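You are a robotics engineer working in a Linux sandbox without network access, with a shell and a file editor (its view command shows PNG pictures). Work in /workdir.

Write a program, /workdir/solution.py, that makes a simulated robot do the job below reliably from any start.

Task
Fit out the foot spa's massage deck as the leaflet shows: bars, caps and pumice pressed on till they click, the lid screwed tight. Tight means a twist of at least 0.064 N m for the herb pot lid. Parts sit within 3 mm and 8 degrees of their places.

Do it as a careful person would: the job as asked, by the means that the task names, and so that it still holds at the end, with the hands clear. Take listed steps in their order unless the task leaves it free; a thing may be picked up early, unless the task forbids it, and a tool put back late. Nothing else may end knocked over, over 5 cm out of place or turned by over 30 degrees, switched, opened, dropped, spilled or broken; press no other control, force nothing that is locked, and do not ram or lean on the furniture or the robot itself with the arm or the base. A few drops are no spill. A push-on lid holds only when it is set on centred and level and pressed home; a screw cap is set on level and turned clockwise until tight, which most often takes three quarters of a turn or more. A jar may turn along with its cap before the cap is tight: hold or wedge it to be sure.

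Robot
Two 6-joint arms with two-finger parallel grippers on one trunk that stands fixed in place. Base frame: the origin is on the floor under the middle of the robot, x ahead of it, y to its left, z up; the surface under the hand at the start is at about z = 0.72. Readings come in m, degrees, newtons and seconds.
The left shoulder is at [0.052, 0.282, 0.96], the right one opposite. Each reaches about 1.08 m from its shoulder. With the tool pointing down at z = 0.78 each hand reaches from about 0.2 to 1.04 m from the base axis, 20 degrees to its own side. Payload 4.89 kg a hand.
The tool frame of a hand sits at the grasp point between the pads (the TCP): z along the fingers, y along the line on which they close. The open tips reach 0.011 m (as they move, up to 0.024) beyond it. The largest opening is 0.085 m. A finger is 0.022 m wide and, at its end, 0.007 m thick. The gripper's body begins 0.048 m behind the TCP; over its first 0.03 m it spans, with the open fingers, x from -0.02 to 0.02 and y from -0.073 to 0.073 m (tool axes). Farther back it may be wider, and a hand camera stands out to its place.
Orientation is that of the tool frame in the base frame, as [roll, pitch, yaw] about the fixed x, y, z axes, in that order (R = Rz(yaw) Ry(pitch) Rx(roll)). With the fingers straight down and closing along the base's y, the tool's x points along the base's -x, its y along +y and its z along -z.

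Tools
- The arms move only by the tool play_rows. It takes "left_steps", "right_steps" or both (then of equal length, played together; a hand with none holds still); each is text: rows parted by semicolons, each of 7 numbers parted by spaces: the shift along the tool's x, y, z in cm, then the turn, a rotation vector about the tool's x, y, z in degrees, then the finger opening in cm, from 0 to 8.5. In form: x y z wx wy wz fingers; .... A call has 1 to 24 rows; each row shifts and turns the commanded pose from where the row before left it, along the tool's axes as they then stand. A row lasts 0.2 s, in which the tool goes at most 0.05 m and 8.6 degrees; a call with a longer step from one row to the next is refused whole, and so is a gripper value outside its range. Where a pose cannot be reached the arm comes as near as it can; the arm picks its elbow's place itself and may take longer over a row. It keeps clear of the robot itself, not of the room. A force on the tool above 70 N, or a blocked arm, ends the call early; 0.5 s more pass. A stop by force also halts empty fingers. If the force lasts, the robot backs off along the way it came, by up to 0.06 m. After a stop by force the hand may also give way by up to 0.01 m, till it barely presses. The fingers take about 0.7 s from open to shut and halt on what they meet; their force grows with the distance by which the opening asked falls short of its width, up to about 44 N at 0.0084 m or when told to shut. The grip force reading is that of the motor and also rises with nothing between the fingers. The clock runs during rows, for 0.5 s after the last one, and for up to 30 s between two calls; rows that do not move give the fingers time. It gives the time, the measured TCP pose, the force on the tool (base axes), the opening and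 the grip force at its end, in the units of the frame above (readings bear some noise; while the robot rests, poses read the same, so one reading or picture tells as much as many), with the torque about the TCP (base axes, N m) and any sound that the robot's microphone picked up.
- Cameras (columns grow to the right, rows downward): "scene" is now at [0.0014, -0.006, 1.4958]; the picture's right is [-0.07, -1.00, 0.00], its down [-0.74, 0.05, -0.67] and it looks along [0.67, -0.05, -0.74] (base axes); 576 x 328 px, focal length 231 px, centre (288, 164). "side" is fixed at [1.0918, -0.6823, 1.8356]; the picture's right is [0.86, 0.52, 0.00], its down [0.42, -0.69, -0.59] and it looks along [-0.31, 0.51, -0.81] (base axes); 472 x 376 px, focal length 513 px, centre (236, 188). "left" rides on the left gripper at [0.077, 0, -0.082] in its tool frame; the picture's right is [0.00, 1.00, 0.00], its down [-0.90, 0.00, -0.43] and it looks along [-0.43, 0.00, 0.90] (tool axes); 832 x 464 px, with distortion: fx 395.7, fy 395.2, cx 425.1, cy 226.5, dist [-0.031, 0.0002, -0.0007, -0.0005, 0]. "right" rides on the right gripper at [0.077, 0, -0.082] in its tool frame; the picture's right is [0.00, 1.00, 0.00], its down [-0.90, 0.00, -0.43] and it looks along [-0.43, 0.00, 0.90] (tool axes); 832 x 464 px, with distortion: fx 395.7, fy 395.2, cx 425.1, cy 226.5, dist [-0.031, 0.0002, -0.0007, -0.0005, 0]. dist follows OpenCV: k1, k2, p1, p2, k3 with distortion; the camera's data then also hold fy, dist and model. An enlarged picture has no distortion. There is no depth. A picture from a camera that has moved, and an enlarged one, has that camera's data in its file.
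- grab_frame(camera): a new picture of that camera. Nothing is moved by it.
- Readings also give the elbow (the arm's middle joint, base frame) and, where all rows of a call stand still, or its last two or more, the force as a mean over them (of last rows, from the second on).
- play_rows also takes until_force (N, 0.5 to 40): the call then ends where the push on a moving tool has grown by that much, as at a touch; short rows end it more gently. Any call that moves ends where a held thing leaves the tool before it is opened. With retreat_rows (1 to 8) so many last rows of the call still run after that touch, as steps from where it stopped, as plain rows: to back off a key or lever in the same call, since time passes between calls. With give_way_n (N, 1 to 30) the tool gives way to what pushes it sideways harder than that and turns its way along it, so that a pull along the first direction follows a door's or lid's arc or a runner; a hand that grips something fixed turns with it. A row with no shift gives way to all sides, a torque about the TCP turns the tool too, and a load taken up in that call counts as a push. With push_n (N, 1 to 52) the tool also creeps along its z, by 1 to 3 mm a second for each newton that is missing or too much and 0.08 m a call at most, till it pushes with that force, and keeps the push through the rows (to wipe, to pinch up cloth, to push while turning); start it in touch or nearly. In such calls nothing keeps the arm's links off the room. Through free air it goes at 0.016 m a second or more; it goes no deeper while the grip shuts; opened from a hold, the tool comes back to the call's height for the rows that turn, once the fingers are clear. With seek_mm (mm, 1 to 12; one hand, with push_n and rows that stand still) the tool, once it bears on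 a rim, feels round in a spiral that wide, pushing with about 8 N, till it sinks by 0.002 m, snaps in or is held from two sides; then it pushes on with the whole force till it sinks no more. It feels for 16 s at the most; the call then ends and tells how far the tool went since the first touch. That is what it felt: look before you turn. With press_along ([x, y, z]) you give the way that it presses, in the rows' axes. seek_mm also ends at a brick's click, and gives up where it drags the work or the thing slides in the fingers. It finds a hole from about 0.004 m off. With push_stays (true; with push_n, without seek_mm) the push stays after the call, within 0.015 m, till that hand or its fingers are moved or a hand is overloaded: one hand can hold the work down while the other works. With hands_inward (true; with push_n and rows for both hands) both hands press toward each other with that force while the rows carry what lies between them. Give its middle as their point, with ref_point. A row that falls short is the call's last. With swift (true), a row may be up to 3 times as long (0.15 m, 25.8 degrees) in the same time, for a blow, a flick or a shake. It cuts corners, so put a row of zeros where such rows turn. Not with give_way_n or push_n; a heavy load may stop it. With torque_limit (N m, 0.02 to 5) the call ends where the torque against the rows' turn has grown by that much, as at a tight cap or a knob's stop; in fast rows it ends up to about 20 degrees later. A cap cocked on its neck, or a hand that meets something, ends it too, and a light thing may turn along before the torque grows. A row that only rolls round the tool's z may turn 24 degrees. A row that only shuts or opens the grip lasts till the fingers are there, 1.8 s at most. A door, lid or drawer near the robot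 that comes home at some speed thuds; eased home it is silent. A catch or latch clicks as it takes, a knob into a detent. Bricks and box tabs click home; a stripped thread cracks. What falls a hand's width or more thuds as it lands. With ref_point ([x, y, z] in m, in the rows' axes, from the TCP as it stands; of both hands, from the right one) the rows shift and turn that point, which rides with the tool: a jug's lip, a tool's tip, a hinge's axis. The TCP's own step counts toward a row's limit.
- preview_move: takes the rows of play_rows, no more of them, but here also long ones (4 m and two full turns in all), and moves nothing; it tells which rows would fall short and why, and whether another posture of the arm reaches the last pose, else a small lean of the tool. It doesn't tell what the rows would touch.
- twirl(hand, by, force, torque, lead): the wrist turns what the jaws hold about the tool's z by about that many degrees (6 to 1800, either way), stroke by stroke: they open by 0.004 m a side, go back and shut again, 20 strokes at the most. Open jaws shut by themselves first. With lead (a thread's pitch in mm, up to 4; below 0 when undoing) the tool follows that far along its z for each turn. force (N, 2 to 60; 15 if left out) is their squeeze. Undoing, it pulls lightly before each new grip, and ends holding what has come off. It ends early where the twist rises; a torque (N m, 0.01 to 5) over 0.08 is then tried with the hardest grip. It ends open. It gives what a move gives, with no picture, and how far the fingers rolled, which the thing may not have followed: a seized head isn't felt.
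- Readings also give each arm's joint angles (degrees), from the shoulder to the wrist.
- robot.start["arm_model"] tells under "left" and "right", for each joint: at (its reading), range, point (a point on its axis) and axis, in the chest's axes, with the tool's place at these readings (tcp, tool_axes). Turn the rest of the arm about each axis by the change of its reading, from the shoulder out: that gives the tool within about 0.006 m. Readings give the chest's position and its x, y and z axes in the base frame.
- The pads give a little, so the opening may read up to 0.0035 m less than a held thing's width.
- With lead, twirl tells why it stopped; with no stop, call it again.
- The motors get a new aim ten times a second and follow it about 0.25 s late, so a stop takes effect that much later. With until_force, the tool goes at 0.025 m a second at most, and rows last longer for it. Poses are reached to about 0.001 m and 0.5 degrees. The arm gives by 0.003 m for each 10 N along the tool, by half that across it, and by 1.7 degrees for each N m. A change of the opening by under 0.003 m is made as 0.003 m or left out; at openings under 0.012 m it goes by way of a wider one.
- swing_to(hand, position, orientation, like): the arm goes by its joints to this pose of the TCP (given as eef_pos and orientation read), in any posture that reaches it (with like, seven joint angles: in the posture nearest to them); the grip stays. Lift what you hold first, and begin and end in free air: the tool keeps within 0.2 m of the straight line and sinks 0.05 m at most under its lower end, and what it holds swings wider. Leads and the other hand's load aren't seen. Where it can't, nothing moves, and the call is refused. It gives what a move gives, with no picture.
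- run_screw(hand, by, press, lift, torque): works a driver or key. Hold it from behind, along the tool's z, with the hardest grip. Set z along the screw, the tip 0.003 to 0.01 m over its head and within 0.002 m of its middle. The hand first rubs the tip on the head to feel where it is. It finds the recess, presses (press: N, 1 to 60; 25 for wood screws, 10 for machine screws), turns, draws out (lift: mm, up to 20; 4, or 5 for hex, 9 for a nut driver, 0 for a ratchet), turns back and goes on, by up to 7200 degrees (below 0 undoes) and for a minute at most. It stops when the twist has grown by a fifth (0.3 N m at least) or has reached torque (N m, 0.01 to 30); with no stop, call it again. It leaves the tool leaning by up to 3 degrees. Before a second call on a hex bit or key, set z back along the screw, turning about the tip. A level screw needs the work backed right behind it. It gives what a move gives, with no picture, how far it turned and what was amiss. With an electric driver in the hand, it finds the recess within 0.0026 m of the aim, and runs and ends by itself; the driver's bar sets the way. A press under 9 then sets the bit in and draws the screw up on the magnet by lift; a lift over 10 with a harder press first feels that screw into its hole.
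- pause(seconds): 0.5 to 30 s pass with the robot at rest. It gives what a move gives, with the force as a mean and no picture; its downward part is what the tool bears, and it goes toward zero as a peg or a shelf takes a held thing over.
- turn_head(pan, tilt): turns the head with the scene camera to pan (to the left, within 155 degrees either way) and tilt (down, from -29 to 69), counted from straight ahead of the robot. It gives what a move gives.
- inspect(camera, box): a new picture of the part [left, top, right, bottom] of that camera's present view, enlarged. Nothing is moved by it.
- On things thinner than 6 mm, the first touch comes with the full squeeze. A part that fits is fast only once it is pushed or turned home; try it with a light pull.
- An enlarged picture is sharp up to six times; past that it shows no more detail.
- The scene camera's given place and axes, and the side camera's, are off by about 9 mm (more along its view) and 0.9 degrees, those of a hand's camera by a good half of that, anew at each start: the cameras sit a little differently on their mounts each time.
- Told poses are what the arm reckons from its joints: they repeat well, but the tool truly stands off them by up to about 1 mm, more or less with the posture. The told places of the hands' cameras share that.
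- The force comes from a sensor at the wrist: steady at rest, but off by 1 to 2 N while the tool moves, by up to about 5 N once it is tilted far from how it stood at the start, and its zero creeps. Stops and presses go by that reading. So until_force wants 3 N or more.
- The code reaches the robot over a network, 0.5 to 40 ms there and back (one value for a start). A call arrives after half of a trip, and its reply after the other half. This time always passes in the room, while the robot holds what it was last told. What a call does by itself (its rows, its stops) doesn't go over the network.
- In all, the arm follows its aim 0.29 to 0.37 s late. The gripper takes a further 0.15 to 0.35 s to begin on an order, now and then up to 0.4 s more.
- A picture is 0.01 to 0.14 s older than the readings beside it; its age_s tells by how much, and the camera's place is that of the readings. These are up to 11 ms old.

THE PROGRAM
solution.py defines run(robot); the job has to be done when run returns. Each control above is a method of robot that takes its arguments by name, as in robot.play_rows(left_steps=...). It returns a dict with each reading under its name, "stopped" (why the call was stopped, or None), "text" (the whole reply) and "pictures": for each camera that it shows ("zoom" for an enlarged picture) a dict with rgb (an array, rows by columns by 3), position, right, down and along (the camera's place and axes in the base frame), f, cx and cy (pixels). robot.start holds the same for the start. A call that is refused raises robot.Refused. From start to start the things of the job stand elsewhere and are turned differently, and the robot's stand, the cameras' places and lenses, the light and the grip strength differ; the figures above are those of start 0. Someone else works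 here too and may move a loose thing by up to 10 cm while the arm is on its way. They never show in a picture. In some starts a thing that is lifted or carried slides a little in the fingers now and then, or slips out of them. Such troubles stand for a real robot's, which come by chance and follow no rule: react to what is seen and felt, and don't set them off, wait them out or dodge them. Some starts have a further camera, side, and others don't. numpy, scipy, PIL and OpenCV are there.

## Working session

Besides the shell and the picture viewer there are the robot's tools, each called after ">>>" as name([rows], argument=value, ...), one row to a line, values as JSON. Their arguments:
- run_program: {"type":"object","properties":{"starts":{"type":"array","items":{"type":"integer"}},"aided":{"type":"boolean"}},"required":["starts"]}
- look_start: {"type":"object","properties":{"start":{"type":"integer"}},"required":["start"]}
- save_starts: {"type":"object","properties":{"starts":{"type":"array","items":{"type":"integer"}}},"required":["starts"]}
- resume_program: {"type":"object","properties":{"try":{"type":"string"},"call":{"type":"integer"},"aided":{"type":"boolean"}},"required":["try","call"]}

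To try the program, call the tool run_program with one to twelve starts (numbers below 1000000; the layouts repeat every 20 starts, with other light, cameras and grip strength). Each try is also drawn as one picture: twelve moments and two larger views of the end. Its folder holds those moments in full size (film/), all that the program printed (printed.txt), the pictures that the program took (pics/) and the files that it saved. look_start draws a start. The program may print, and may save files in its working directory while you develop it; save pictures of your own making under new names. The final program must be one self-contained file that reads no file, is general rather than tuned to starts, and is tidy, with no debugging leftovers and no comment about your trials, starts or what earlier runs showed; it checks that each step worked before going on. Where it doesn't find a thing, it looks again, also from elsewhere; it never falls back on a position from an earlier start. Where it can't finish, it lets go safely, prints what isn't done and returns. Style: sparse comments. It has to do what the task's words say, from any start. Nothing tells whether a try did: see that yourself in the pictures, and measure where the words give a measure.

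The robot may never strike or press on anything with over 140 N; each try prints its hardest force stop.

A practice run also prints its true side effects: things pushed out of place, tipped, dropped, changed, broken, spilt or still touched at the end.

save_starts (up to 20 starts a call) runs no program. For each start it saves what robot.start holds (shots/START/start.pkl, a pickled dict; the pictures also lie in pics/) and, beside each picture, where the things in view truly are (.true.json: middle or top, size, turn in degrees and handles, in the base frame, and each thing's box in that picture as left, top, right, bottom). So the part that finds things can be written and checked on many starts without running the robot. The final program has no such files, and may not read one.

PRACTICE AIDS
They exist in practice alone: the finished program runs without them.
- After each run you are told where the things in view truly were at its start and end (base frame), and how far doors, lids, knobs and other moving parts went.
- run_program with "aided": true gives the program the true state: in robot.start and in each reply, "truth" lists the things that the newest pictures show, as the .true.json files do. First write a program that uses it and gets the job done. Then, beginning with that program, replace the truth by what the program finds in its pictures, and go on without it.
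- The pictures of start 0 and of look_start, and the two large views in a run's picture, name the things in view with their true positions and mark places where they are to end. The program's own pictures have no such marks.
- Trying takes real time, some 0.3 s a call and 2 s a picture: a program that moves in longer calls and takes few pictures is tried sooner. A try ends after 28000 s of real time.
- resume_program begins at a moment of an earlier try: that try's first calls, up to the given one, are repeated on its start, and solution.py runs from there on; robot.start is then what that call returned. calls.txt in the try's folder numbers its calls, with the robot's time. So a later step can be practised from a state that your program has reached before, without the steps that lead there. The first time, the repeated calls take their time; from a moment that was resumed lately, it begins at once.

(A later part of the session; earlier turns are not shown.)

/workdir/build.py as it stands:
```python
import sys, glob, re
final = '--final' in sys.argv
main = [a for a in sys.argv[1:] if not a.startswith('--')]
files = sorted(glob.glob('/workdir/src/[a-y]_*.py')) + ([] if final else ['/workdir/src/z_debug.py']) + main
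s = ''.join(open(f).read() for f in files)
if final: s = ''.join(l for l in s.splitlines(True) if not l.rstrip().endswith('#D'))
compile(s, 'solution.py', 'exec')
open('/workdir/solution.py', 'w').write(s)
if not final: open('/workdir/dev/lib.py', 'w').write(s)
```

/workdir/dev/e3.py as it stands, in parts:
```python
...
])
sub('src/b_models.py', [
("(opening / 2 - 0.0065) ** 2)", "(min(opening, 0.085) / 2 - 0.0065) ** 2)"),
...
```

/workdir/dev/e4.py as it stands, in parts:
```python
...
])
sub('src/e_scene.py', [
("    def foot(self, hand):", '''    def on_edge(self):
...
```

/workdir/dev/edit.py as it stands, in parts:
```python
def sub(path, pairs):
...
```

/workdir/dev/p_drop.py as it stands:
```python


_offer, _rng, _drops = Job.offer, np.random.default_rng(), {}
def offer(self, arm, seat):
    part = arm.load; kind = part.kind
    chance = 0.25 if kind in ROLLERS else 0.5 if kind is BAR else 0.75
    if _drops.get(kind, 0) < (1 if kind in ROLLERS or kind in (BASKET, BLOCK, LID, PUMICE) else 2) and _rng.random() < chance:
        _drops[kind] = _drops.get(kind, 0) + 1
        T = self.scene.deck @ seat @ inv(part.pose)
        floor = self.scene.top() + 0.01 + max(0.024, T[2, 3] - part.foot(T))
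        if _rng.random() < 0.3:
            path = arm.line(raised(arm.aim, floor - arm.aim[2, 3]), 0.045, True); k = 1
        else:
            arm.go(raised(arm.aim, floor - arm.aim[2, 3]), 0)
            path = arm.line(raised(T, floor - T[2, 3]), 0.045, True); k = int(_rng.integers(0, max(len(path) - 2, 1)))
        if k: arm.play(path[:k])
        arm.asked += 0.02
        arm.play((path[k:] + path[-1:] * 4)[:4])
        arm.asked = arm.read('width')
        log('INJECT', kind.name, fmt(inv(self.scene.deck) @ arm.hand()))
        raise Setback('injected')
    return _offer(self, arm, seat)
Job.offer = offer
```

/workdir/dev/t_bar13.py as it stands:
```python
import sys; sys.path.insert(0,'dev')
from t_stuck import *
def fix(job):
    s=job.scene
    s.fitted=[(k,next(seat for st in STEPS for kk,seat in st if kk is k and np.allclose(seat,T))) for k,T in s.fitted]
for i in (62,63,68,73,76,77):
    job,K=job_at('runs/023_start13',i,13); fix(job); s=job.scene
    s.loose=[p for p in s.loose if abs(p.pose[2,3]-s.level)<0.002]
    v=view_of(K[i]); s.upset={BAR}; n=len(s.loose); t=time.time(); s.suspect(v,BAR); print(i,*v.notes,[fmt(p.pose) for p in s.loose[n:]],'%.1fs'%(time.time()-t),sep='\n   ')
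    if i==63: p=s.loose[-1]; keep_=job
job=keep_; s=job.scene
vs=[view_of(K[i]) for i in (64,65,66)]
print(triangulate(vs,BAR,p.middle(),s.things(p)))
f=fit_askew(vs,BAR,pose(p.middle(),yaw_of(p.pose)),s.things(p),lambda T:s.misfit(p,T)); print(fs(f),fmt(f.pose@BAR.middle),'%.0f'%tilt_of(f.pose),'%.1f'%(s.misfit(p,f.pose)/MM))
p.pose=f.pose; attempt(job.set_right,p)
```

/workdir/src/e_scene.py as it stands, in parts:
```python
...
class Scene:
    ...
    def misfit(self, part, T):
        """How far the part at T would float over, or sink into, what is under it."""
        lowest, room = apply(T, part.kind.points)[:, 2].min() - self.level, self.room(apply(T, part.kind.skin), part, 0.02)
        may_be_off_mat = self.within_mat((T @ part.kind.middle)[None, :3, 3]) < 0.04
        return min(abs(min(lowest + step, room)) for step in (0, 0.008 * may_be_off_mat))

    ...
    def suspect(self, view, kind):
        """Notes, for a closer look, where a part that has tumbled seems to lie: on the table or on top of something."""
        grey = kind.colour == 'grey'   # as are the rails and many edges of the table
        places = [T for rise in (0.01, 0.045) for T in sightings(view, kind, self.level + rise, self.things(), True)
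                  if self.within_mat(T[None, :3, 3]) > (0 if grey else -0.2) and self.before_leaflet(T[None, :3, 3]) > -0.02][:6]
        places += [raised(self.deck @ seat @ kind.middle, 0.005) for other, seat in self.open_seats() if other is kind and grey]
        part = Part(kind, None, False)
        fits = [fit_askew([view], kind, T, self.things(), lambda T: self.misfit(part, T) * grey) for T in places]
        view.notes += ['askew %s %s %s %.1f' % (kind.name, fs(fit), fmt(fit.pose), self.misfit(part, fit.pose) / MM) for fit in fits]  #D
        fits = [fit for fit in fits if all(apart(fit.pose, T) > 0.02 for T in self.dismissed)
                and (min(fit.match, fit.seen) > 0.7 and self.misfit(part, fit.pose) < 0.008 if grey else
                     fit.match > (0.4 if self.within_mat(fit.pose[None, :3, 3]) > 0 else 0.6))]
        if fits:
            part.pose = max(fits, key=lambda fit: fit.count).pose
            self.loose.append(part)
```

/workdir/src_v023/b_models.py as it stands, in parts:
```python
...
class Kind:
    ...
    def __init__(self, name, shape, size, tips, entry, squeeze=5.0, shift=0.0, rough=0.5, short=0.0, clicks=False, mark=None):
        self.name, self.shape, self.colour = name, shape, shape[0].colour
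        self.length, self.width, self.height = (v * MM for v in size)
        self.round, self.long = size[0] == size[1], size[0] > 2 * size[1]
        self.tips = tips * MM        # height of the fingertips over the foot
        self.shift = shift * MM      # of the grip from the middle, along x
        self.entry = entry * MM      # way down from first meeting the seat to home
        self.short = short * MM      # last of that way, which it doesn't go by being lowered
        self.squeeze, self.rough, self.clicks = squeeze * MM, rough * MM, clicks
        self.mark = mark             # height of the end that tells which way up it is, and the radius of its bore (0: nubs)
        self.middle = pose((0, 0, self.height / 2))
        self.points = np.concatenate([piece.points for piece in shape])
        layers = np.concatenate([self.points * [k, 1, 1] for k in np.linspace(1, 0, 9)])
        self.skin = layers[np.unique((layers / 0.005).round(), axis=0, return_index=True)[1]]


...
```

```bash
cd /workdir && cat > /tmp/e1.py <<'EOF'
import sys; sys.path.insert(0,'dev')
from edit import sub
sub('src/b_models.py', [
("""        layers = np.concatenate([self.points * [k, 1, 1] for k in np.linspace(1, 0, 9)])
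""", """        layers = np.concatenate([self.points * [k, j, 1] for k in np.linspace(1, 0, 9) for j in (1, not self.long)])
""")])
sub('src/e_scene.py', [
("self.misfit(part, fit.pose) < 0.008 if grey", "self.misfit(part, fit.pose) < 0.006 if grey"),
("max(fits, key=lambda fit: fit.count).pose", "max(fits, key=lambda fit: fit.match).pose"),
("min(fit.match, fit.seen) > 0.7 and", "fit.match > 0.7 and fit.seen > 0.55 and"),
])
EOF
python3 /tmp/e1.py && python3 build.py && python3 dev/t_bar13.py | grep -vE "m0\.[0-6]"; python3 dev/t_stuck.py 2>&1 | cut -c1-200
```

```text
62
   askew keeper bar m0.83 s1.00 r0.13 (640.3 -189.2 776.2 | 0.1 7.0 78.9) 0.1
   askew keeper bar m0.76 s1.00 r0.11 (583.2 -219.5 823.0 | 92.0 7.9 92.8) 20.0
   ['(640.3 -189.2 776.2 | 0.1 7.0 78.9)']
   5.1s
63
   askew keeper bar m0.88 s1.00 r0.04 (638.0 -195.6 772.7 | 0.8 -1.6 77.5) 0.9
   askew keeper bar m0.76 s1.00 r0.10 (561.6 -208.1 777.1 | -2.4 -2.3 90.3) 0.5
   ['(638.0 -195.6 772.7 | 0.8 -1.6 77.5)']
   5.6s
68
   askew keeper bar m0.86 s1.00 r0.05 (638.3 -196.1 772.7 | 0.5 -1.7 77.6) 0.8
   askew keeper bar m0.74 s1.00 r0.09 (561.8 -208.0 777.5 | -2.2 -0.7 90.0) 1.8
   ['(638.3 -196.1 772.7 | 0.5 -1.7 77.6)']
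   5.8s
73
   askew keeper bar m0.87 s1.00 r0.04 (637.8 -195.6 773.0 | 0.9 -1.2 77.4) 1.1
   askew keeper bar m0.75 s1.00 r0.08 (561.4 -207.6 777.8 | -2.3 -0.2 90.0) 2.6
   ['(637.8 -195.6 773.0 | 0.9 -1.2 77.4)']
   5.9s
76
   askew keeper bar m0.82 s0.92 r0.01 (432.6 -77.1 777.2 | 0.5 -0.2 89.9) 20.0
   askew keeper bar m0.76 s1.00 r0.02 (431.8 -187.0 776.1 | 2.0 0.7 90.2) 20.0
   askew keeper bar m1.00 s0.61 r0.04 (638.2 -196.2 772.1 | 1.0 -1.7 76.2) 0.0
   askew keeper bar m0.73 s1.00 r0.13 (549.1 -184.9 800.6 | -2.2 -8.8 93.0) 14.8
   ['(638.2 -196.2 772.1 | 1.0 -1.7 76.2)']
   4.2s
77
   askew keeper bar m0.85 s1.00 r0.04 (638.0 -195.3 772.7 | 0.9 -1.9 76.4) 0.1
   askew keeper bar m0.74 s1.00 r0.09 (561.6 -207.4 777.8 | -2.8 0.8 89.9) 2.0
   ['(638.0 -195.3 772.7 | 0.9 -1.9 76.4)']
   5.0s
None
m0.85 s0.96 r0.10 (637.9 -195.9 778.1 | 1.3 -1.7 77.5) 2 0.9
    == right right keeper bar (637.9 -195.9 799.8 | 0.0 0.0 -102.0) w 17.5 wanted -2 -> (514.9 -120.3 755.5 | 0.0 -1.7 90.0) 19.8
    1.7s
1
    == shift left ribbed roller 9.2 (809.0 94.6 742.8 | 0.0 0.0 166.4) (0.0 0.0 20.0 | 0.0 0.0 90.0) -> (684.9 240.2 729.0 | 0.0 0.0 -90.0)
    0.7s
    == nudge left ribbed roller 24.1 True (861.0 82.0 767.9 | 0.0 0.0 -13.6) -> (841.6 86.7 767.9 | 0.0 0.0 -13.6)
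    0.6s
2
    == shift right ribbed roller 10.0 (704.2 -16.6 728.6 | 0.0 0.0 1.4) (0.0 0.0 20.0 | 0.0 0.0 90.0) -> (614.9 -280.9 728.6 | 0.0 0.0 -89.8)
    1.4s
    == nudge right studded roller 24.4 True (743.4 20.2 754.1 | 0.0 0.0 91.4) -> (708.4 19.3 754.1 | 0.0 0.0 91.4)
    0.8s
    == nudge right studded roller 23.6 True (876.5 -16.9 754.1 | 0.0 0.0 -89.9) -> (856.5 -17.0 754.1 | 0.0 0.0 -89.9)
    0.6s
3
m0.74 s0.83 r0.09 (572.6 17.1 751.5 | 0.1 87.1 177.7) 87 0.5 1.4s
m0.71 s0.82 r0.06 (572.4 17.0 751.5 | -0.1 87.3 177.9) 87 0.6 1.5s
m0.78 s0.82 r0.08 (572.7 17.0 751.4 | 0.1 87.5 177.6) 88 0.6 1.4s
m0.73 s0.81 r0.11 (572.4 17.2 751.6 | -0.2 87.5 177.5) 88 0.4 1.4s
    == nudge right disc cap 9.4 False (568.2 19.8 784.1 | 0.0 0.0 57.5) -> (576.3 32.5 784.1 | 0.0 0.0 57.5)
    4.7s
    == nudge right disc cap 9.4 False (568.2 19.8 784.1 | 0.0 0.0 147.5) -> (595.0 62.0 784.1 | 0.0 0.0 147.5)
    4.5s
    == nudge right disc cap 10.7 False (568.2 19.8 784.1 | 0.0 0.0 147.5) -> (576.3 32.5 784.1 | 0.0 0.0 147.5)
    4.5s
4
(501.0 -97.3 743.9 | 0.0 0.0 90.0) m0.96 s0.98 r0.05 (501.7 -96.1 736.4 | 88.6 0.1 91.4) 89 0.9 2.6s
(500.1 -95.8 743.5 | 0.0 0.0 90.0) m0.99 s0.95 r0.06 (502.0 -96.3 735.9 | 88.6 0.2 91.3) 89 1.6 2.5s
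(500.3 -95.3 743.8 | 0.0 0.0 90.0) m0.99 s0.95 r0.08 (501.5 -96.0 736.4 | 89.0 0.1 91.4) 89 0.9 2.5s
(499.9 -95.8 745.2 | 0.0 0.0 90.0) m0.96 s0.97 r0.06 (501.8 -96.2 736.2 | 88.5 0.1 91.4) 89 1.1 2.4s
    == nudge left keeper bar 26.9 False (501.8 -96.2 767.9 | 0.0 0.0 91.4) -> (451.8 -97.4 767.9 | 0.0 0.0 91.4)
    3.3s
    == nudge left keeper bar 25.3 False (501.8 -96.2 767.9 | 0.0 0.0 91.4) -> (471.8 -96.9 767.9 | 0.0 0.0 91.4)
    3.5s
    == nudge left keeper bar 25.8 False (501.8 -96.2 767.9 | 0.0 0.0 91.4) -> (451.8 -97.4 767.9 | 0.0 0.0 91.4)
    3.4s
    == nudge left keeper bar 25.9 False (501.8 -96.2 767.9 | 0.0 0.0 -88.6) -> (471.8 -96.9 767.9 | 0.0 0.0 -88.6)
    1.7s
7
61
   askew keeper bar m0.95 s1.00 r0.05 (604.8 -26.4 768.9 | -0.0 1.0 90.0) 4.0
   askew keeper bar m0.58 s0.72 r0.05 (624.5 -163.6 742.0 | 84.3 8.4 -11.1) 5.7
   askew keeper bar m0.23 s0.87 r0.04 (730.9 -179.9 733.0 | -1.1 0.4 -179.9) 3.0
   askew keeper bar m0.42 s0.84 r0.21 (609.1 -143.7 740.6 | -2.1 -26.5 93.7) 20.3
   askew keeper bar m0.90 s0.74 r0.01 (483.6 79.8 800.2 | 96.3 0.2 90.2) 20.0
   askew keeper bar m0.46 s1.00 r0.05 (633.9 -122.2 765.8 | 90.6 -3.7 4.7) 3.0
   ['(604.8 -26.4 768.9 | -0.0 1.0 90.0)']
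   4.4s
62
   askew keeper bar m0.99 s1.00 r0.05 (605.9 -24.6 771.1 | 0.5 0.2 89.7) 1.1
   askew keeper bar m0.99 s1.00 r0.04 (605.8 -24.6 771.2 | 1.0 0.1 89.8) 1.1
   askew keeper bar m0.47 s0.64 r0.03 (736.3 211.2 772.1 | -1.5 -15.6 105.2) 14.0
   ['(605.9 -24.6 771.1 | 0.5 0.2 89.7)']
   2.5s
86
   []
   0.2s
87
   askew keeper bar m0.98 s0.66 r0.05 (605.2 -24.5 772.2 | 1.4 -0.6 89.8) 0.3
   askew keeper bar m0.99 s1.00 r0.04 (605.2 -24.6 772.2 | 1.3 -0.8 89.9) 0.3
   ['(605.2 -24.6 772.2 | 1.3 -0.8 89.9)']
   1.8s
88
   askew keeper bar m0.96 s0.54 r0.11 (773.7 93.6 773.8 | 90.0 -1.6 89.9) 20.0
   askew keeper bar m0.64 s0.60 r0.11 (774.6 -6.1 770.4 | 88.5 6.8 76.5) 18.6
   []
   1.7s
```

```bash
cd /workdir && python3 build.py dev/p_drop.py && tail -n 3 solution.py
```

```text
        raise Setback('injected')
    return _offer(self, arm, seat)
Job.offer = offer
```

>>> run_program(starts=[9,13,15,16,11,12,18,19])

```text
start 9: the program ran to its end; ended at 1602 s after 777 calls; force stops 0; side effects: none; picture: runs/024_start9/film.png
truly, at the start (base frame, m): ribbed roller middle [0.857, 0.317, 0.741], turned -126.0 degrees; studded roller middle [0.815, 0.185, 0.741], turned -90.0 degrees; ribbed roller middle [0.815, 0.245, 0.741], turned -90.0 degrees; ribbed roller middle [0.705, 0.245, 0.741], turned -90.0 degrees; studded roller middle [0.654, 0.323, 0.741], turned 154.0 degrees; ribbed roller middle [0.705, 0.185, 0.741], turned -90.0 degrees; heel disc middle [0.585, 0.29, 0.734], turned -83.0 degrees; toe pad middle [0.57, -0.253, 0.736], turned -12.0 degrees; heel disc middle [0.558, 0.204, 0.734], turned 156.0 degrees; toe pad middle [0.547, -0.322, 0.736], turned -131.0 degrees; herb basket middle [0.805, -0.222, 0.743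], turned -92.0 degrees; pressed herb block middle [0.741, -0.276, 0.74], turned 28.0 degrees; keeper bar middle [0.605, 0.065, 0.733], turned -89.0 degrees; keeper bar middle [0.552, 0.065, 0.733], turned -89.0 degrees; keeper bar middle [0.552, -0.115, 0.733], turned -89.0 degrees; disc cap middle [0.605, -0.07, 0.735], turned -91.0 degrees
truly, at the end (base frame, m): ribbed roller middle [0.705, -0.045, 0.759], turned -90.0 degrees; studded roller middle [0.785, 0.001, 0.759], turned -90.0 degrees; ribbed roller middle [0.786, 0.046, 0.759], turned -90.0 degrees; ribbed roller middle [0.785, -0.045, 0.759], turned -90.0 degrees; studded roller middle [0.705, 0.0, 0.759], turned 90.0 degrees; ribbed roller middle [0.705, 0.046, 0.759], turned -90.0 degrees; heel disc middle [0.7, 0.109, 0.748], turned -81.0 degrees; toe pad middle [0.679, -0.107, 0.75], turned 90.0 degrees; heel disc middle [0.792, 0.109, 0.748], turned 158.0 degrees; toe pad middle [0.811, -0.107, 0.75], turned -90.0 degrees; herb basket middle [0.746, -0.141, 0.757], turned -6.0 degrees; pressed herb block middle [0.745, -0.141, 0.766], turned 11.0 degrees; keeper bar middle [0.826, 0.0, 0.772], turned -90.0 degrees; keeper bar middle [0.746, 0.0, 0.772], turned -90.0 degrees; keeper bar middle [0.666, 0.0, 0.772], turned 90.0 degrees; disc cap middle [0.7, 0.108, 0.763], turned -91.0 degrees
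Setback: injected.
Setback: injected.
Setback: injected.
Setback: the keeper bar stands at another height.
Setback: a finger met something at the keeper bar.
Setback: the hand met something on its way down.
Setback: injected.
Setback: injected.
Setback: injected.
Setback: injected.
Setback: injected.
Setback: injected.
Setback: injected.
Setback: injected.
Setback: injected.
The deck is fitted out.

start 13: the program ran to its end; ended at 1457 s after 705 calls; force stops 0; side effects: none; picture: runs/024_start13/film.png
truly, at the start (base frame, m): ribbed roller middle [0.715, 0.105, 0.741], turned -90.0 degrees; studded roller middle [0.715, -0.015, 0.741], turned -90.0 degrees; ribbed roller middle [0.715, 0.045, 0.741], turned -90.0 degrees; ribbed roller middle [0.605, 0.045, 0.741], turned -90.0 degrees; studded roller middle [0.573, 0.123, 0.742], turned 32.0 degrees; ribbed roller middle [0.605, -0.015, 0.741], turned -90.0 degrees; heel disc middle [0.462, 0.086, 0.734], turned 130.0 degrees; toe pad middle [0.76, -0.423, 0.736], turned 128.0 degrees; heel disc middle [0.505, 0.0, 0.734], turned -93.0 degrees; toe pad middle [0.58, -0.517, 0.736], turned 147.0 degrees; herb basket middle [0.67, -0.445, 0.743], turned 175.0 degrees; pressed herb block middle [0.465, -0.452, 0.74], turned 62.0 degrees; keeper bar middle [0.505, -0.135, 0.733], turned -89.0 degrees; keeper bar middle [0.452, -0.135, 0.733], turned -89.0 degrees; keeper bar middle [0.452, -0.315, 0.733], turned -89.0 degrees; disc cap middle [0.498, -0.244, 0.735], turned -126.0 degrees
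truly, at the end (base frame, m): ribbed roller middle [0.685, -0.154, 0.759], turned -90.0 degrees; studded roller middle [0.686, -0.2, 0.759], turned -90.0 degrees; ribbed roller middle [0.606, -0.246, 0.759], turned -90.0 degrees; ribbed roller middle [0.605, -0.154, 0.759], turned -90.0 degrees; studded roller middle [0.606, -0.2, 0.759], turned 90.0 degrees; ribbed roller middle [0.686, -0.246, 0.759], turned -90.0 degrees; heel disc middle [0.691, -0.092, 0.748], turned 130.0 degrees; toe pad middle [0.579, -0.306, 0.75], turned 90.0 degrees; heel disc middle [0.599, -0.092, 0.748], turned -93.0 degrees; toe pad middle [0.712, -0.307, 0.75], turned -90.0 degrees; herb basket middle [0.645, -0.341, 0.757], turned 174.0 degrees; pressed herb block middle [0.646, -0.341, 0.766], turned 45.0 degrees; keeper bar middle [0.725, -0.2, 0.772], turned -90.0 degrees; keeper bar middle [0.645, -0.2, 0.772], turned 90.0 degrees; keeper bar middle [0.565, -0.2, 0.772], turned 90.0 degrees; disc cap middle [0.691, -0.092, 0.763], turned -125.0 degrees
Setback: injected.
Setback: injected.
Setback: the keeper bar is not where it was.
Setback: the keeper bar is not between the fingers.
Setback: injected.
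Setback: injected.
Setback: injected.
Setback: injected.
Setback: injected.
Setback: injected.
Setback: injected.
Setback: injected.
The deck is fitted out.

start 15: the program ran to its end; ended at 1768 s after 833 calls; force stops 0; side effects: none; picture: runs/024_start15/film.png
truly, at the start (base frame, m): ribbed roller middle [0.815, 0.205, 0.741], turned -90.0 degrees; studded roller middle [0.815, 0.085, 0.741], turned -90.0 degrees; ribbed roller middle [0.815, 0.145, 0.741], turned -90.0 degrees; ribbed roller middle [0.705, 0.145, 0.741], turned -90.0 degrees; studded roller middle [0.705, 0.205, 0.741], turned -90.0 degrees; ribbed roller middle [0.705, 0.085, 0.741], turned -90.0 degrees; heel disc middle [0.585, 0.19, 0.734], turned -83.0 degrees; toe pad middle [0.569, -0.341, 0.736], turned 115.0 degrees; heel disc middle [0.585, 0.105, 0.734], turned -89.0 degrees; toe pad middle [0.851, -0.371, 0.736], turned -147.0 degrees; herb basket middle [0.838, -0.436, 0.743], turned 23.0 degrees; pressed herb block middle [0.672, -0.445, 0.74], turned 113.0 degrees; keeper bar middle [0.605, -0.035, 0.733], turned -89.0 degrees; keeper bar middle [0.556, -0.049, 0.733], turned -88.0 degrees; keeper bar middle [0.552, -0.215, 0.733], turned -89.0 degrees; disc cap middle [0.591, -0.268, 0.735], turned -103.0 degrees
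truly, at the end (base frame, m): ribbed roller middle [0.706, -0.146, 0.759], turned -90.0 degrees; studded roller middle [0.706, -0.1, 0.759], turned -90.0 degrees; ribbed roller middle [0.706, -0.054, 0.759], turned 90.0 degrees; ribbed roller middle [0.785, -0.055, 0.759], turned -90.0 degrees; studded roller middle [0.785, -0.1, 0.759], turned -91.0 degrees; ribbed roller middle [0.786, -0.146, 0.759], turned -90.0 degrees; heel disc middle [0.7, 0.008, 0.748], turned -81.0 degrees; toe pad middle [0.678, -0.207, 0.75], turned 90.0 degrees; heel disc middle [0.791, 0.008, 0.748], turned -88.0 degrees; toe pad middle [0.811, -0.207, 0.75], turned 90.0 degrees; herb basket middle [0.745, -0.241, 0.757], turned 21.0 degrees; pressed herb block middle [0.746, -0.242, 0.766], turned 113.0 degrees; keeper bar middle [0.665, -0.1, 0.772], turned -90.0 degrees; keeper bar middle [0.825, -0.1, 0.772], turned -90.0 degrees; keeper bar middle [0.745, -0.1, 0.772], turned -90.0 degrees; disc cap middle [0.699, 0.008, 0.763], turned 158.0 degrees
Setback: injected.
Setback: injected.
Setback: injected.
Setback: injected.
Setback: the heel disc is not between the fingers.
Setback: injected.
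Setback: injected.
Setback: injected.
Setback: injected.
Setback: injected.
Setback: injected.
Setback: injected.
Setback: injected.
The deck is fitted out.

start 16: the program ran to its end; ended at 556 s after 290 calls; force stops 0; side effects: none; picture: runs/024_start16/film.png
truly, at the start (base frame, m): ribbed roller middle [0.815, 0.305, 0.741], turned -90.0 degrees; studded roller middle [0.815, 0.185, 0.741], turned -90.0 degrees; ribbed roller middle [0.815, 0.245, 0.741], turned -90.0 degrees; ribbed roller middle [0.705, 0.245, 0.741], turned -90.0 degrees; studded roller middle [0.705, 0.305, 0.741], turned -90.0 degrees; ribbed roller middle [0.705, 0.185, 0.741], turned -90.0 degrees; heel disc middle [0.585, 0.29, 0.734], turned -83.0 degrees; toe pad middle [0.851, -0.219, 0.736], turned 169.0 degrees; heel disc middle [0.56, 0.213, 0.734], turned 38.0 degrees; toe pad middle [0.863, -0.303, 0.736], turned -80.0 degrees; herb basket middle [0.643, -0.327, 0.743], turned 127.0 degrees; pressed herb block middle [0.706, -0.336, 0.74], turned 83.0 degrees; keeper bar middle [0.605, 0.065, 0.733], turned -89.0 degrees; keeper bar middle [0.552, 0.065, 0.733], turned -89.0 degrees; keeper bar middle [0.552, -0.115, 0.733], turned -89.0 degrees; disc cap middle [0.621, -0.08, 0.735], turned -43.0 degrees
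truly, at the end (base frame, m): ribbed roller middle [0.784, -0.046, 0.759], turned -90.0 degrees; studded roller middle [0.705, 0.0, 0.759], turned -90.0 degrees; ribbed roller middle [0.706, 0.046, 0.759], turned 90.0 degrees; ribbed roller middle [0.785, 0.046, 0.759], turned -90.0 degrees; studded roller middle [0.784, 0.0, 0.759], turned -90.0 degrees; ribbed roller middle [0.706, -0.046, 0.759], turned -90.0 degrees; heel disc middle [0.585, 0.29, 0.734], turned -83.0 degrees; toe pad middle [0.851, -0.219, 0.736], turned 169.0 degrees; heel disc middle [0.56, 0.213, 0.734], turned 38.0 degrees; toe pad middle [0.863, -0.303, 0.736], turned -80.0 degrees; herb basket middle [0.643, -0.327, 0.743], turned 127.0 degrees; pressed herb block middle [0.706, -0.336, 0.74], turned 83.0 degrees; keeper bar middle [0.672, 0.04, 0.776], turned -43.0 degrees; keeper bar middle [0.552, 0.065, 0.733], turned -89.0 degrees; keeper bar middle [0.552, -0.115, 0.733], turned -89.0 degrees; disc cap middle [0.621, -0.08, 0.735], turned -43.0 degrees
Setback: injected.
Setback: the studded roller is not where it was.
Setback: there is no room to take the ribbed roller.
Setback: injected.
Setback: the keeper bar is out of reach or wedged.
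Setback: the keeper bar is out of reach or wedged.
Setback: the keeper bar is out of reach or wedged.
Setback: the keeper bar is out of reach or wedged.
Setback: the keeper bar is out of reach or wedged.
Setback: the keeper bar is out of reach or wedged.
Setback: the keeper bar is out of reach or wedged.
Setback: the keeper bar is out of reach or wedged.
Setback: the keeper bar is out of reach or wedged.
Setback: the keeper bar is out of reach or wedged.
Setback: the keeper bar is out of reach or wedged.
Setback: the keeper bar is out of reach or wedged.
Setback: the keeper bar is out of reach or wedged.
Setback: the keeper bar is out of reach or wedged.
Setback: the keeper bar is out of reach or wedged.
Setback: the keeper bar is out of reach or wedged.
Setback: the keeper bar is out of reach or wedged.
Setback: the keeper bar is out of reach or wedged.
Setback: the keeper bar is out of reach or wedged.
Not fitted: keeper bar, keeper bar, keeper bar, heel disc, heel disc, disc cap, disc cap, toe pad, toe pad, herb basket, herb block, lid, pumice

start 11: the program ran to its end; ended at 1265 s after 501 calls; force stops 0; side effects: none; picture: runs/024_start11/film.png
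truly, at the start (base frame, m): ribbed roller middle [0.865, 0.155, 0.741], turned -90.0 degrees; studded roller middle [0.865, 0.035, 0.741], turned -90.0 degrees; ribbed roller middle [0.865, 0.095, 0.741], turned -90.0 degrees; ribbed roller middle [0.755, 0.095, 0.741], turned -90.0 degrees; studded roller middle [0.755, 0.155, 0.741], turned -90.0 degrees; ribbed roller middle [0.755, 0.035, 0.741], turned -90.0 degrees; heel disc middle [0.635, 0.14, 0.734], turned -83.0 degrees; toe pad middle [0.751, -0.468, 0.736], turned -21.0 degrees; heel disc middle [0.635, 0.055, 0.734], turned -89.0 degrees; toe pad middle [0.875, -0.465, 0.736], turned -95.0 degrees; herb basket middle [0.824, -0.382, 0.743], turned -173.0 degrees; pressed herb block middle [0.611, -0.479, 0.74], turned -121.0 degrees; keeper bar middle [0.655, -0.085, 0.733], turned -89.0 degrees; keeper bar middle [0.602, -0.085, 0.733], turned -89.0 degrees; keeper bar middle [0.602, -0.265, 0.733], turned -89.0 degrees; disc cap middle [0.655, -0.22, 0.735], turned -91.0 degrees
truly, at the end (base frame, m): ribbed roller middle [0.755, -0.104, 0.759], turned -90.0 degrees; studded roller middle [0.835, -0.15, 0.759], turned -90.0 degrees; ribbed roller middle [0.755, -0.195, 0.759], turned -90.0 degrees; ribbed roller middle [0.836, -0.196, 0.759], turned -90.0 degrees; studded roller middle [0.756, -0.15, 0.759], turned -90.0 degrees; ribbed roller middle [0.836, -0.104, 0.759], turned -90.0 degrees; heel disc middle [0.635, 0.14, 0.734], turned -83.0 degrees; toe pad middle [0.751, -0.468, 0.736], turned -21.0 degrees; heel disc middle [0.635, 0.055, 0.734], turned -89.0 degrees; toe pad middle [0.875, -0.465, 0.736], turned -95.0 degrees; herb basket middle [0.824, -0.382, 0.743], turned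 -173.0 degrees; pressed herb block middle [0.611, -0.479, 0.74], turned -121.0 degrees; keeper bar middle [0.875, -0.15, 0.772], turned 90.0 degrees; keeper bar middle [0.795, -0.15, 0.772], turned -90.0 degrees; keeper bar middle [0.567, -0.22, 0.732], turned -82.0 degrees; disc cap middle [0.658, -0.22, 0.735], turned -92.0 degrees
Setback: injected.
Setback: injected.
Setback: injected.
Setback: the keeper bar is not where it was.
Setback: the keeper bar is not where it was.
Setback: the keeper bar is not where it was.
Setback: the keeper bar is not where it was.
Setback: the keeper bar is not where it was.
Setback: the keeper bar is not where it was.
Setback: the keeper bar is not where it was.
Setback: the keeper bar is not where it was.
Setback: no keeper bar was found.
Setback: the keeper bar is not where it was.
Setback: the keeper bar is not where it was.
Not fitted: keeper bar, heel disc, heel disc, disc cap, disc cap, toe pad, toe pad, herb basket, herb block, lid, pumice

start 12: the program ran to its end; ended at 1196 s after 619 calls; force stops 0; side effects: none; picture: runs/024_start12/film.png
truly, at the start (base frame, m): ribbed roller middle [0.665, 0.155, 0.741], turned -90.0 degrees; studded roller middle [0.665, 0.035, 0.741], turned -90.0 degrees; ribbed roller middle [0.665, 0.095, 0.741], turned -90.0 degrees; ribbed roller middle [0.555, 0.095, 0.741], turned -90.0 degrees; studded roller middle [0.555, 0.155, 0.741], turned -90.0 degrees; ribbed roller middle [0.555, 0.035, 0.741], turned -90.0 degrees; heel disc middle [0.435, 0.14, 0.734], turned -83.0 degrees; toe pad middle [0.681, -0.455, 0.736], turned -152.0 degrees; heel disc middle [0.435, 0.055, 0.734], turned -89.0 degrees; toe pad middle [0.527, -0.472, 0.736], turned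 -75.0 degrees; herb basket middle [0.442, -0.402, 0.743], turned -99.0 degrees; pressed herb block middle [0.63, -0.368, 0.74], turned 138.0 degrees; keeper bar middle [0.455, -0.085, 0.733], turned -89.0 degrees; keeper bar middle [0.402, -0.085, 0.733], turned -89.0 degrees; keeper bar middle [0.402, -0.265, 0.733], turned -89.0 degrees; disc cap middle [0.459, -0.316, 0.735], turned 98.0 degrees
truly, at the end (base frame, m): ribbed roller middle [0.636, -0.104, 0.759], turned -90.0 degrees; studded roller middle [0.556, -0.15, 0.759], turned 90.0 degrees; ribbed roller middle [0.556, -0.196, 0.759], turned -90.0 degrees; ribbed roller middle [0.635, -0.196, 0.759], turned -90.0 degrees; studded roller middle [0.635, -0.15, 0.759], turned -90.0 degrees; ribbed roller middle [0.556, -0.104, 0.759], turned -90.0 degrees; heel disc middle [0.641, -0.042, 0.748], turned -80.0 degrees; toe pad middle [0.661, -0.257, 0.75], turned 90.0 degrees; heel disc middle [0.549, -0.041, 0.748], turned -88.0 degrees; toe pad middle [0.53, -0.257, 0.75], turned 90.0 degrees; herb basket middle [0.595, -0.291, 0.757], turned -99.0 degrees; pressed herb block middle [0.595, -0.291, 0.766], turned 139.0 degrees; keeper bar middle [0.675, -0.15, 0.772], turned -90.0 degrees; keeper bar middle [0.595, -0.15, 0.772], turned -90.0 degrees; keeper bar middle [0.515, -0.15, 0.772], turned -90.0 degrees; disc cap middle [0.641, -0.042, 0.763], turned 95.0 degrees
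Setback: injected.
Setback: injected.
Setback: injected.
Setback: injected.
Setback: injected.
Setback: injected.
Setback: injected.
Setback: injected.
Setback: injected.
Setback: injected.
The deck is fitted out.

start 18: the program ran to its end; ended at 1404 s after 695 calls; force stops 0; side effects: none; picture: runs/024_start18/film.png
truly, at the start (base frame, m): ribbed roller middle [0.765, 0.205, 0.741], turned -90.0 degrees; studded roller middle [0.765, 0.085, 0.741], turned -90.0 degrees; ribbed roller middle [0.765, 0.145, 0.741], turned -90.0 degrees; ribbed roller middle [0.655, 0.145, 0.741], turned -90.0 degrees; studded roller middle [0.655, 0.205, 0.741], turned -90.0 degrees; ribbed roller middle [0.672, 0.086, 0.741], turned -87.0 degrees; heel disc middle [0.535, 0.19, 0.734], turned -83.0 degrees; toe pad middle [0.597, -0.326, 0.736], turned -179.0 degrees; heel disc middle [0.562, 0.107, 0.734], turned 44.0 degrees; toe pad middle [0.537, -0.407, 0.736], turned 28.0 degrees; herb basket middle [0.685, -0.335, 0.743], turned -86.0 degrees; pressed herb block middle [0.601, -0.447, 0.74], turned -180.0 degrees; keeper bar middle [0.553, -0.048, 0.733], turned -86.0 degrees; keeper bar middle [0.502, -0.035, 0.733], turned -89.0 degrees; keeper bar middle [0.502, -0.215, 0.733], turned -89.0 degrees; disc cap middle [0.562, -0.153, 0.735], turned -47.0 degrees
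truly, at the end (base frame, m): ribbed roller middle [0.656, -0.145, 0.759], turned -90.0 degrees; studded roller middle [0.655, -0.099, 0.759], turned -90.0 degrees; ribbed roller middle [0.656, -0.053, 0.759], turned -90.0 degrees; ribbed roller middle [0.736, -0.145, 0.759], turned -90.0 degrees; studded roller middle [0.736, -0.099, 0.759], turned -90.0 degrees; ribbed roller middle [0.735, -0.054, 0.759], turned -90.0 degrees; heel disc middle [0.649, 0.009, 0.748], turned -81.0 degrees; toe pad middle [0.761, -0.206, 0.75], turned 90.0 degrees; heel disc middle [0.741, 0.009, 0.748], turned 47.0 degrees; toe pad middle [0.629, -0.207, 0.75], turned -90.0 degrees; herb basket middle [0.696, -0.24, 0.757], turned -85.0 degrees; pressed herb block middle [0.696, -0.24, 0.766], turned 87.0 degrees; keeper bar middle [0.615, -0.099, 0.772], turned -90.0 degrees; keeper bar middle [0.775, -0.1, 0.772], turned -90.0 degrees; keeper bar middle [0.695, -0.1, 0.772], turned -90.0 degrees; disc cap middle [0.65, 0.009, 0.763], turned -56.0 degrees
Setback: injected.
Setback: the ribbed roller is not where it was.
Setback: a finger met something at the keeper bar.
Setback: injected.
Setback: injected.
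Setback: injected.
Setback: injected.
Setback: injected.
Setback: injected.
Setback: injected.
Setback: injected.
Setback: injected.
Setback: injected.
The deck is fitted out.

start 19: the program ran to its end; ended at 1566 s after 717 calls; force stops 0; side effects: none; picture: runs/024_start19/film.png
truly, at the start (base frame, m): ribbed roller middle [0.917, 0.267, 0.741], turned -83.0 degrees; studded roller middle [0.865, 0.135, 0.741], turned -90.0 degrees; ribbed roller middle [0.865, 0.195, 0.741], turned -90.0 degrees; ribbed roller middle [0.755, 0.195, 0.741], turned -90.0 degrees; studded roller middle [0.755, 0.255, 0.741], turned -90.0 degrees; ribbed roller middle [0.755, 0.135, 0.741], turned -90.0 degrees; heel disc middle [0.638, 0.223, 0.734], turned 172.0 degrees; toe pad middle [0.652, -0.368, 0.736], turned 16.0 degrees; heel disc middle [0.599, 0.141, 0.734], turned 14.0 degrees; toe pad middle [0.777, -0.289, 0.736], turned 168.0 degrees; herb basket middle [0.874, -0.286, 0.743], turned -55.0 degrees; pressed herb block middle [0.888, -0.395, 0.74], turned -152.0 degrees; keeper bar middle [0.655, 0.015, 0.733], turned -89.0 degrees; keeper bar middle [0.602, 0.015, 0.733], turned -89.0 degrees; keeper bar middle [0.602, -0.165, 0.733], turned -89.0 degrees; disc cap middle [0.653, -0.198, 0.735], turned 157.0 degrees
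truly, at the end (base frame, m): ribbed roller middle [0.756, -0.004, 0.759], turned -90.0 degrees; studded roller middle [0.835, -0.05, 0.759], turned -90.0 degrees; ribbed roller middle [0.836, -0.004, 0.759], turned -90.0 degrees; ribbed roller middle [0.755, -0.095, 0.759], turned -90.0 degrees; studded roller middle [0.755, -0.05, 0.759], turned -90.0 degrees; ribbed roller middle [0.835, -0.095, 0.759], turned -90.0 degrees; heel disc middle [0.749, 0.059, 0.748], turned 164.0 degrees; toe pad middle [0.652, -0.368, 0.736], turned 16.0 degrees; heel disc middle [0.842, 0.058, 0.748], turned 13.0 degrees; toe pad middle [0.777, -0.289, 0.736], turned 168.0 degrees; herb basket middle [0.874, -0.286, 0.743], turned -55.0 degrees; pressed herb block middle [0.888, -0.395, 0.74], turned -152.0 degrees; keeper bar middle [0.795, -0.05, 0.772], turned 90.0 degrees; keeper bar middle [0.715, -0.05, 0.772], turned 90.0 degrees; keeper bar middle [0.875, -0.05, 0.772], turned 90.0 degrees; disc cap middle [0.685, 0.132, 0.735], turned -93.0 degrees
Setback: injected.
Setback: the left arm was stopped on its way.
Setback: the left arm was stopped on its way.
Setback: the right arm was stopped on its way.
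Setback: injected.
Setback: injected.
Setback: injected.
Setback: the right arm was stopped on its way.
Setback: injected.
Setback: injected.
Setback: injected.
Setback: the disc cap is out of reach or wedged.
Setback: the disc cap is out of reach or wedged.
Setback: the disc cap is out of reach or wedged.
Setback: the disc cap is out of reach or wedged.
Setback: the disc cap is out of reach or wedged.
Setback: the disc cap is out of reach or wedged.
Setback: the disc cap is out of reach or wedged.
Setback: the disc cap is out of reach or wedged.
Setback: the disc cap is out of reach or wedged.
Setback: the disc cap is out of reach or wedged.
Setback: the disc cap is out of reach or wedged.
Setback: the disc cap is out of reach or wedged.
Setback: the disc cap is out of reach or wedged.
Not fitted: disc cap, disc cap, toe pad, toe pad, herb basket, herb block, lid, pumice
```

```bash
cd /workdir && ls runs | tail -n 8 && for s in 16 11 19; do echo "=== $s"; grep -E "INJECT|SETBACK|examine|== |REVIEW|nudged" runs/024_start$s/log.txt | awk '/INJECT/{buf=""} {buf=buf"\n"$0} END{print buf}' | head -n 16 | cut -c1-215; done
```

```text
024_start11
024_start12
024_start13
024_start15
024_start16
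024_start18
024_start19
024_start9
=== 16

[ 369 c186 #50] INJECT keeper bar (-54.3 44.5 84.7 | 0.1 0.2 -18.4)
[ 369 c186 #50] SETBACK injected
[ 395 c199 #55] examine keeper bar (822.5 -0.2 762.4 | 0.0 0.0 0.0) (822.5 -0.2 762.4 | 0.0 0.0 90.7) m0.76 s0.58 r0.14 (823.9 -5.4 761.3 | 1.2 -0.0 89.8) tilt 1 misfit 1.4
[ 395 c199 #55] SETBACK the keeper bar is out of reach or wedged
[ 407 c204 #57] SETBACK the keeper bar is out of reach or wedged
[ 415 c209 #59] SETBACK the keeper bar is out of reach or wedged
[ 423 c214 #61] SETBACK the keeper bar is out of reach or wedged
[ 431 c219 #63] SETBACK the keeper bar is out of reach or wedged
[ 439 c224 #65] SETBACK the keeper bar is out of reach or wedged
[ 448 c229 #67] SETBACK the keeper bar is out of reach or wedged
[ 455 c234 #69] SETBACK the keeper bar is out of reach or wedged
[ 464 c239 #71] SETBACK the keeper bar is out of reach or wedged
[ 472 c244 #73] SETBACK the keeper bar is out of reach or wedged
[ 480 c249 #75] SETBACK the keeper bar is out of reach or wedged
[ 488 c254 #77] SETBACK the keeper bar is out of reach or wedged
=== 11

[ 519 c254 #64] INJECT keeper bar (-86.4 17.3 85.1 | -0.2 -0.4 -89.7)
[ 519 c254 #64] SETBACK injected
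[ 547 c267 #69] examine keeper bar (705.5 -259.5 750.1 | 0.0 0.0 0.0) (705.5 -259.5 750.1 | 0.0 0.0 89.6) m0.82 s0.48 r0.03 (705.3 -253.6 736.8 | 9.6 -1.0 90.2) tilt 10 misfit 3.4
[ 547 c267 #69] == nudge right keeper bar 9.9 False (700.3 -253.7 767.7 | 0.0 0.0 90.2) -> (700.4 -283.7 767.7 | 0.0 0.0 90.2)
[ 563 c270 #69]   nudged (700.2 -283.1 765.7 | -0.1 -0.1 90.4) F[-1.2  2.6  6.2] T[ 0.14 -0.03 -0.01] w0.0 g34
[ 584 c280 #72] examine keeper bar (705.2 -274.2 736.8 | 0.0 0.0 0.0) (705.2 -274.2 736.8 | 0.0 0.0 90.2) m0.43 s1.00 r0.17 (702.4 -279.5 741.4 | 86.5 -8.4 91.7) tilt 87 misfit 6.3
[ 584 c280 #72] SETBACK the keeper bar is not where it was
[ 612 c291 #77] examine keeper bar (710.2 -159.4 785.0 | 0.0 0.0 0.0) (710.2 -159.4 785.0 | 0.0 0.0 90.4) m0.58 s0.78 r0.08 (703.4 -161.9 792.1 | 1.6 -0.1 90.2) tilt 2 misfit 11.6
[ 612 c291 #77] SETBACK the keeper bar is not where it was
[ 640 c302 #82] examine keeper bar (696.9 -127.4 781.0 | 0.0 0.0 0.0) (696.9 -127.4 781.0 | 0.0 0.0 88.9) m0.56 s0.80 r0.09 (714.2 -122.5 762.4 | 2.1 -0.4 90.3) tilt 2 misfit 2.3
[ 640 c302 #82] == shift right keeper bar 13.0 (714.2 -122.5 757.4 | 0.0 0.0 90.3) (-57.6 0.0 26.3 | 0.0 0.0 0.0) -> (664.7 -109.3 728.6 | 0.0 0.0 90.0)
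[ 652 c305 #83] SETBACK the keeper bar is not where it was
[ 712 c325 #91] examine keeper bar (900.1 -86.9 767.9 | 0.0 0.0 0.0) (900.1 -86.9 767.9 | 0.0 0.0 80.4) m0.45 s0.69 r0.03 (889.2 -94.2 782.9 | -11.9 -2.4 91.9) tilt 12 misfit 0.4
[ 712 c325 #91] SETBACK the keeper bar is not where it was
[ 780 c347 #100] examine keeper bar (888.8 -279.0 761.0 | 0.0 0.0 0.0) (938.9 -294.9 750.7 | 0.0 0.0 102.0) m0.63 s0.99 r0.04 (940.2 -289.2 738.2 | 97.0 -0.3 89.7) tilt 97 misfit 0.7
=== 19

[ 967 c492 #134] INJECT disc cap (41.3 100.9 84.2 | -0.1 0.0 -11.1)
[ 967 c492 #134] SETBACK injected
[ 991 c505 #139] examine disc cap (813.6 16.3 745.5 | 0.0 0.0 0.0) (814.0 19.1 756.3 | 0.0 0.0 0.0) m0.74 s0.53 r0.06 (812.8 17.9 749.8 | 179.9 2.7 135.0) tilt 177 misfit 0.3
[ 991 c505 #139] SETBACK the disc cap is out of reach or wedged
[1022 c516 #144] examine disc cap (812.8 17.9 749.8 | 0.0 0.0 0.0) (813.5 19.0 757.1 | 0.0 0.0 0.0) m0.61 s0.59 r0.18 (813.4 16.6 750.3 | 157.3 -8.2 3.4) tilt 156 misfit 0.3
[1022 c516 #144] SETBACK the disc cap is out of reach or wedged
[1050 c527 #149] examine disc cap (813.4 16.6 750.3 | 0.0 0.0 0.0) (813.6 18.9 756.4 | 0.0 0.0 0.0) m0.59 s0.59 r0.19 (813.1 16.8 751.1 | 166.3 6.1 49.7) tilt 165 misfit 0.3
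[1050 c527 #149] SETBACK the disc cap is out of reach or wedged
[1078 c538 #154] examine disc cap (813.1 16.8 751.1 | 0.0 0.0 0.0) (813.9 19.3 757.1 | 0.0 0.0 0.0) m0.72 s0.56 r0.26 (812.8 17.0 751.0 | 173.6 16.7 91.2) tilt 162 misfit 0.2
[1078 c538 #154] SETBACK the disc cap is out of reach or wedged
[1106 c549 #159] examine disc cap (812.8 17.0 751.0 | 0.0 0.0 0.0) (813.3 18.9 755.2 | 0.0 0.0 0.0) m0.60 s0.52 r0.11 (811.8 17.0 751.9 | -176.8 12.0 91.5) tilt 168 misfit 0.5
[1106 c549 #159] SETBACK the disc cap is out of reach or wedged
[1135 c560 #164] examine disc cap (811.8 17.0 751.9 | 0.0 0.0 0.0) (813.3 19.0 756.5 | 0.0 0.0 0.0) m0.67 s0.57 r0.11 (812.5 17.8 750.2 | -179.9 2.0 91.1) tilt 178 misfit 0.1
[1135 c560 #164] SETBACK the disc cap is out of reach or wedged
[1165 c571 #169] examine disc cap (812.5 17.8 750.2 | 0.0 0.0 0.0) (813.1 19.0 754.7 | 0.0 0.0 0.0) m0.64 s0.54 r0.14 (813.0 16.7 750.5 | 161.5 5.8 48.5) tilt 161 misfit 0.2
```

```bash
cd /workdir && python3 dev/show.py 024_start16 51 52 -s 0.8 -c 2 -v | grep -E "askew|^[0-9]" | cut -c1-200; cp pics/m1.png pics/m2.png; python3 dev/show.py 024_start11 65 66 73 74 84 86 -s 0.8 -c 2 -v | grep -E "askew|^[0-9]|keeper" | cut -c1-200
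```

```text
51
  askew keeper bar m0.71 s0.72 r0.03 (852.3 -18.8 770.0 | 82.0 23.7 58.6) 5.5
  askew keeper bar m0.92 s0.68 r0.16 (822.5 -0.1 757.4 | 0.1 -0.9 90.7) 3.4
  askew keeper bar m0.80 s0.83 r0.09 (735.4 -0.5 767.2 | 4.1 2.3 88.1) 4.0
  askew keeper bar m0.56 s1.00 r0.12 (648.2 9.4 800.7 | -8.3 -22.1 98.6) 3.8
52
65
  keeper bar m0.81 s0.70 h0.08 [584.8 -70.  754.5]
  keeper bar m0.06 s0.54 h0.25 [ 558.6 -368.5  728.7]
  keeper bar m0.62 s0.35 h0.00 [ 569.5 -369.7  728.7]
  askew keeper bar m0.72 s0.78 r0.05 (700.5 -259.5 750.2 | 91.7 -14.5 89.6) 5.6
  askew keeper bar m0.83 s0.70 r0.01 (586.2 -66.2 756.5 | -0.4 -0.2 89.9) 20.0
  askew keeper bar m0.68 s0.42 r0.02 (597.0 -328.1 771.7 | -6.0 1.0 90.6) 20.0
  askew keeper bar m0.90 s1.00 r0.15 (707.6 -127.7 820.9 | 90.3 -11.6 90.4) 20.0
66
  keeper bar m0.20 s0.77 h0.00 [ 917.8 -423.   728.7]
  keeper bar m0.41 s1.00 h0.00 [ 939.1 -187.1  728.7]
73
  keeper bar m0.32 s0.90 h0.00 [ 566.6 -310.   728.7]
  keeper bar m0.08 s0.46 h0.00 [ 977.3 -221.1  728.7]
  askew keeper bar m0.61 s0.82 r0.02 (584.2 -309.9 772.3 | -0.9 -0.1 90.0) 20.0
  askew keeper bar m0.23 s0.44 r0.23 (924.5 -242.0 767.1 | 91.9 -9.0 29.7) 14.0
  askew keeper bar m0.68 s0.69 r0.14 (703.9 -149.2 788.8 | -0.8 15.0 85.8) 0.8
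74
  askew keeper bar m0.74 s1.00 r0.14 (710.5 -159.2 780.0 | -2.9 -2.3 90.4) 3.1
84
  keeper bar m0.88 s0.67 h0.00 [584.4  -2.5 753.1]
  askew keeper bar m0.82 s1.00 r0.02 (588.8 -38.8 759.2 | -2.2 0.5 90.4) 20.0
  askew keeper bar m0.65 s0.40 r0.14 (714.6 -163.3 755.7 | -1.0 3.4 90.2) 5.9
86
```

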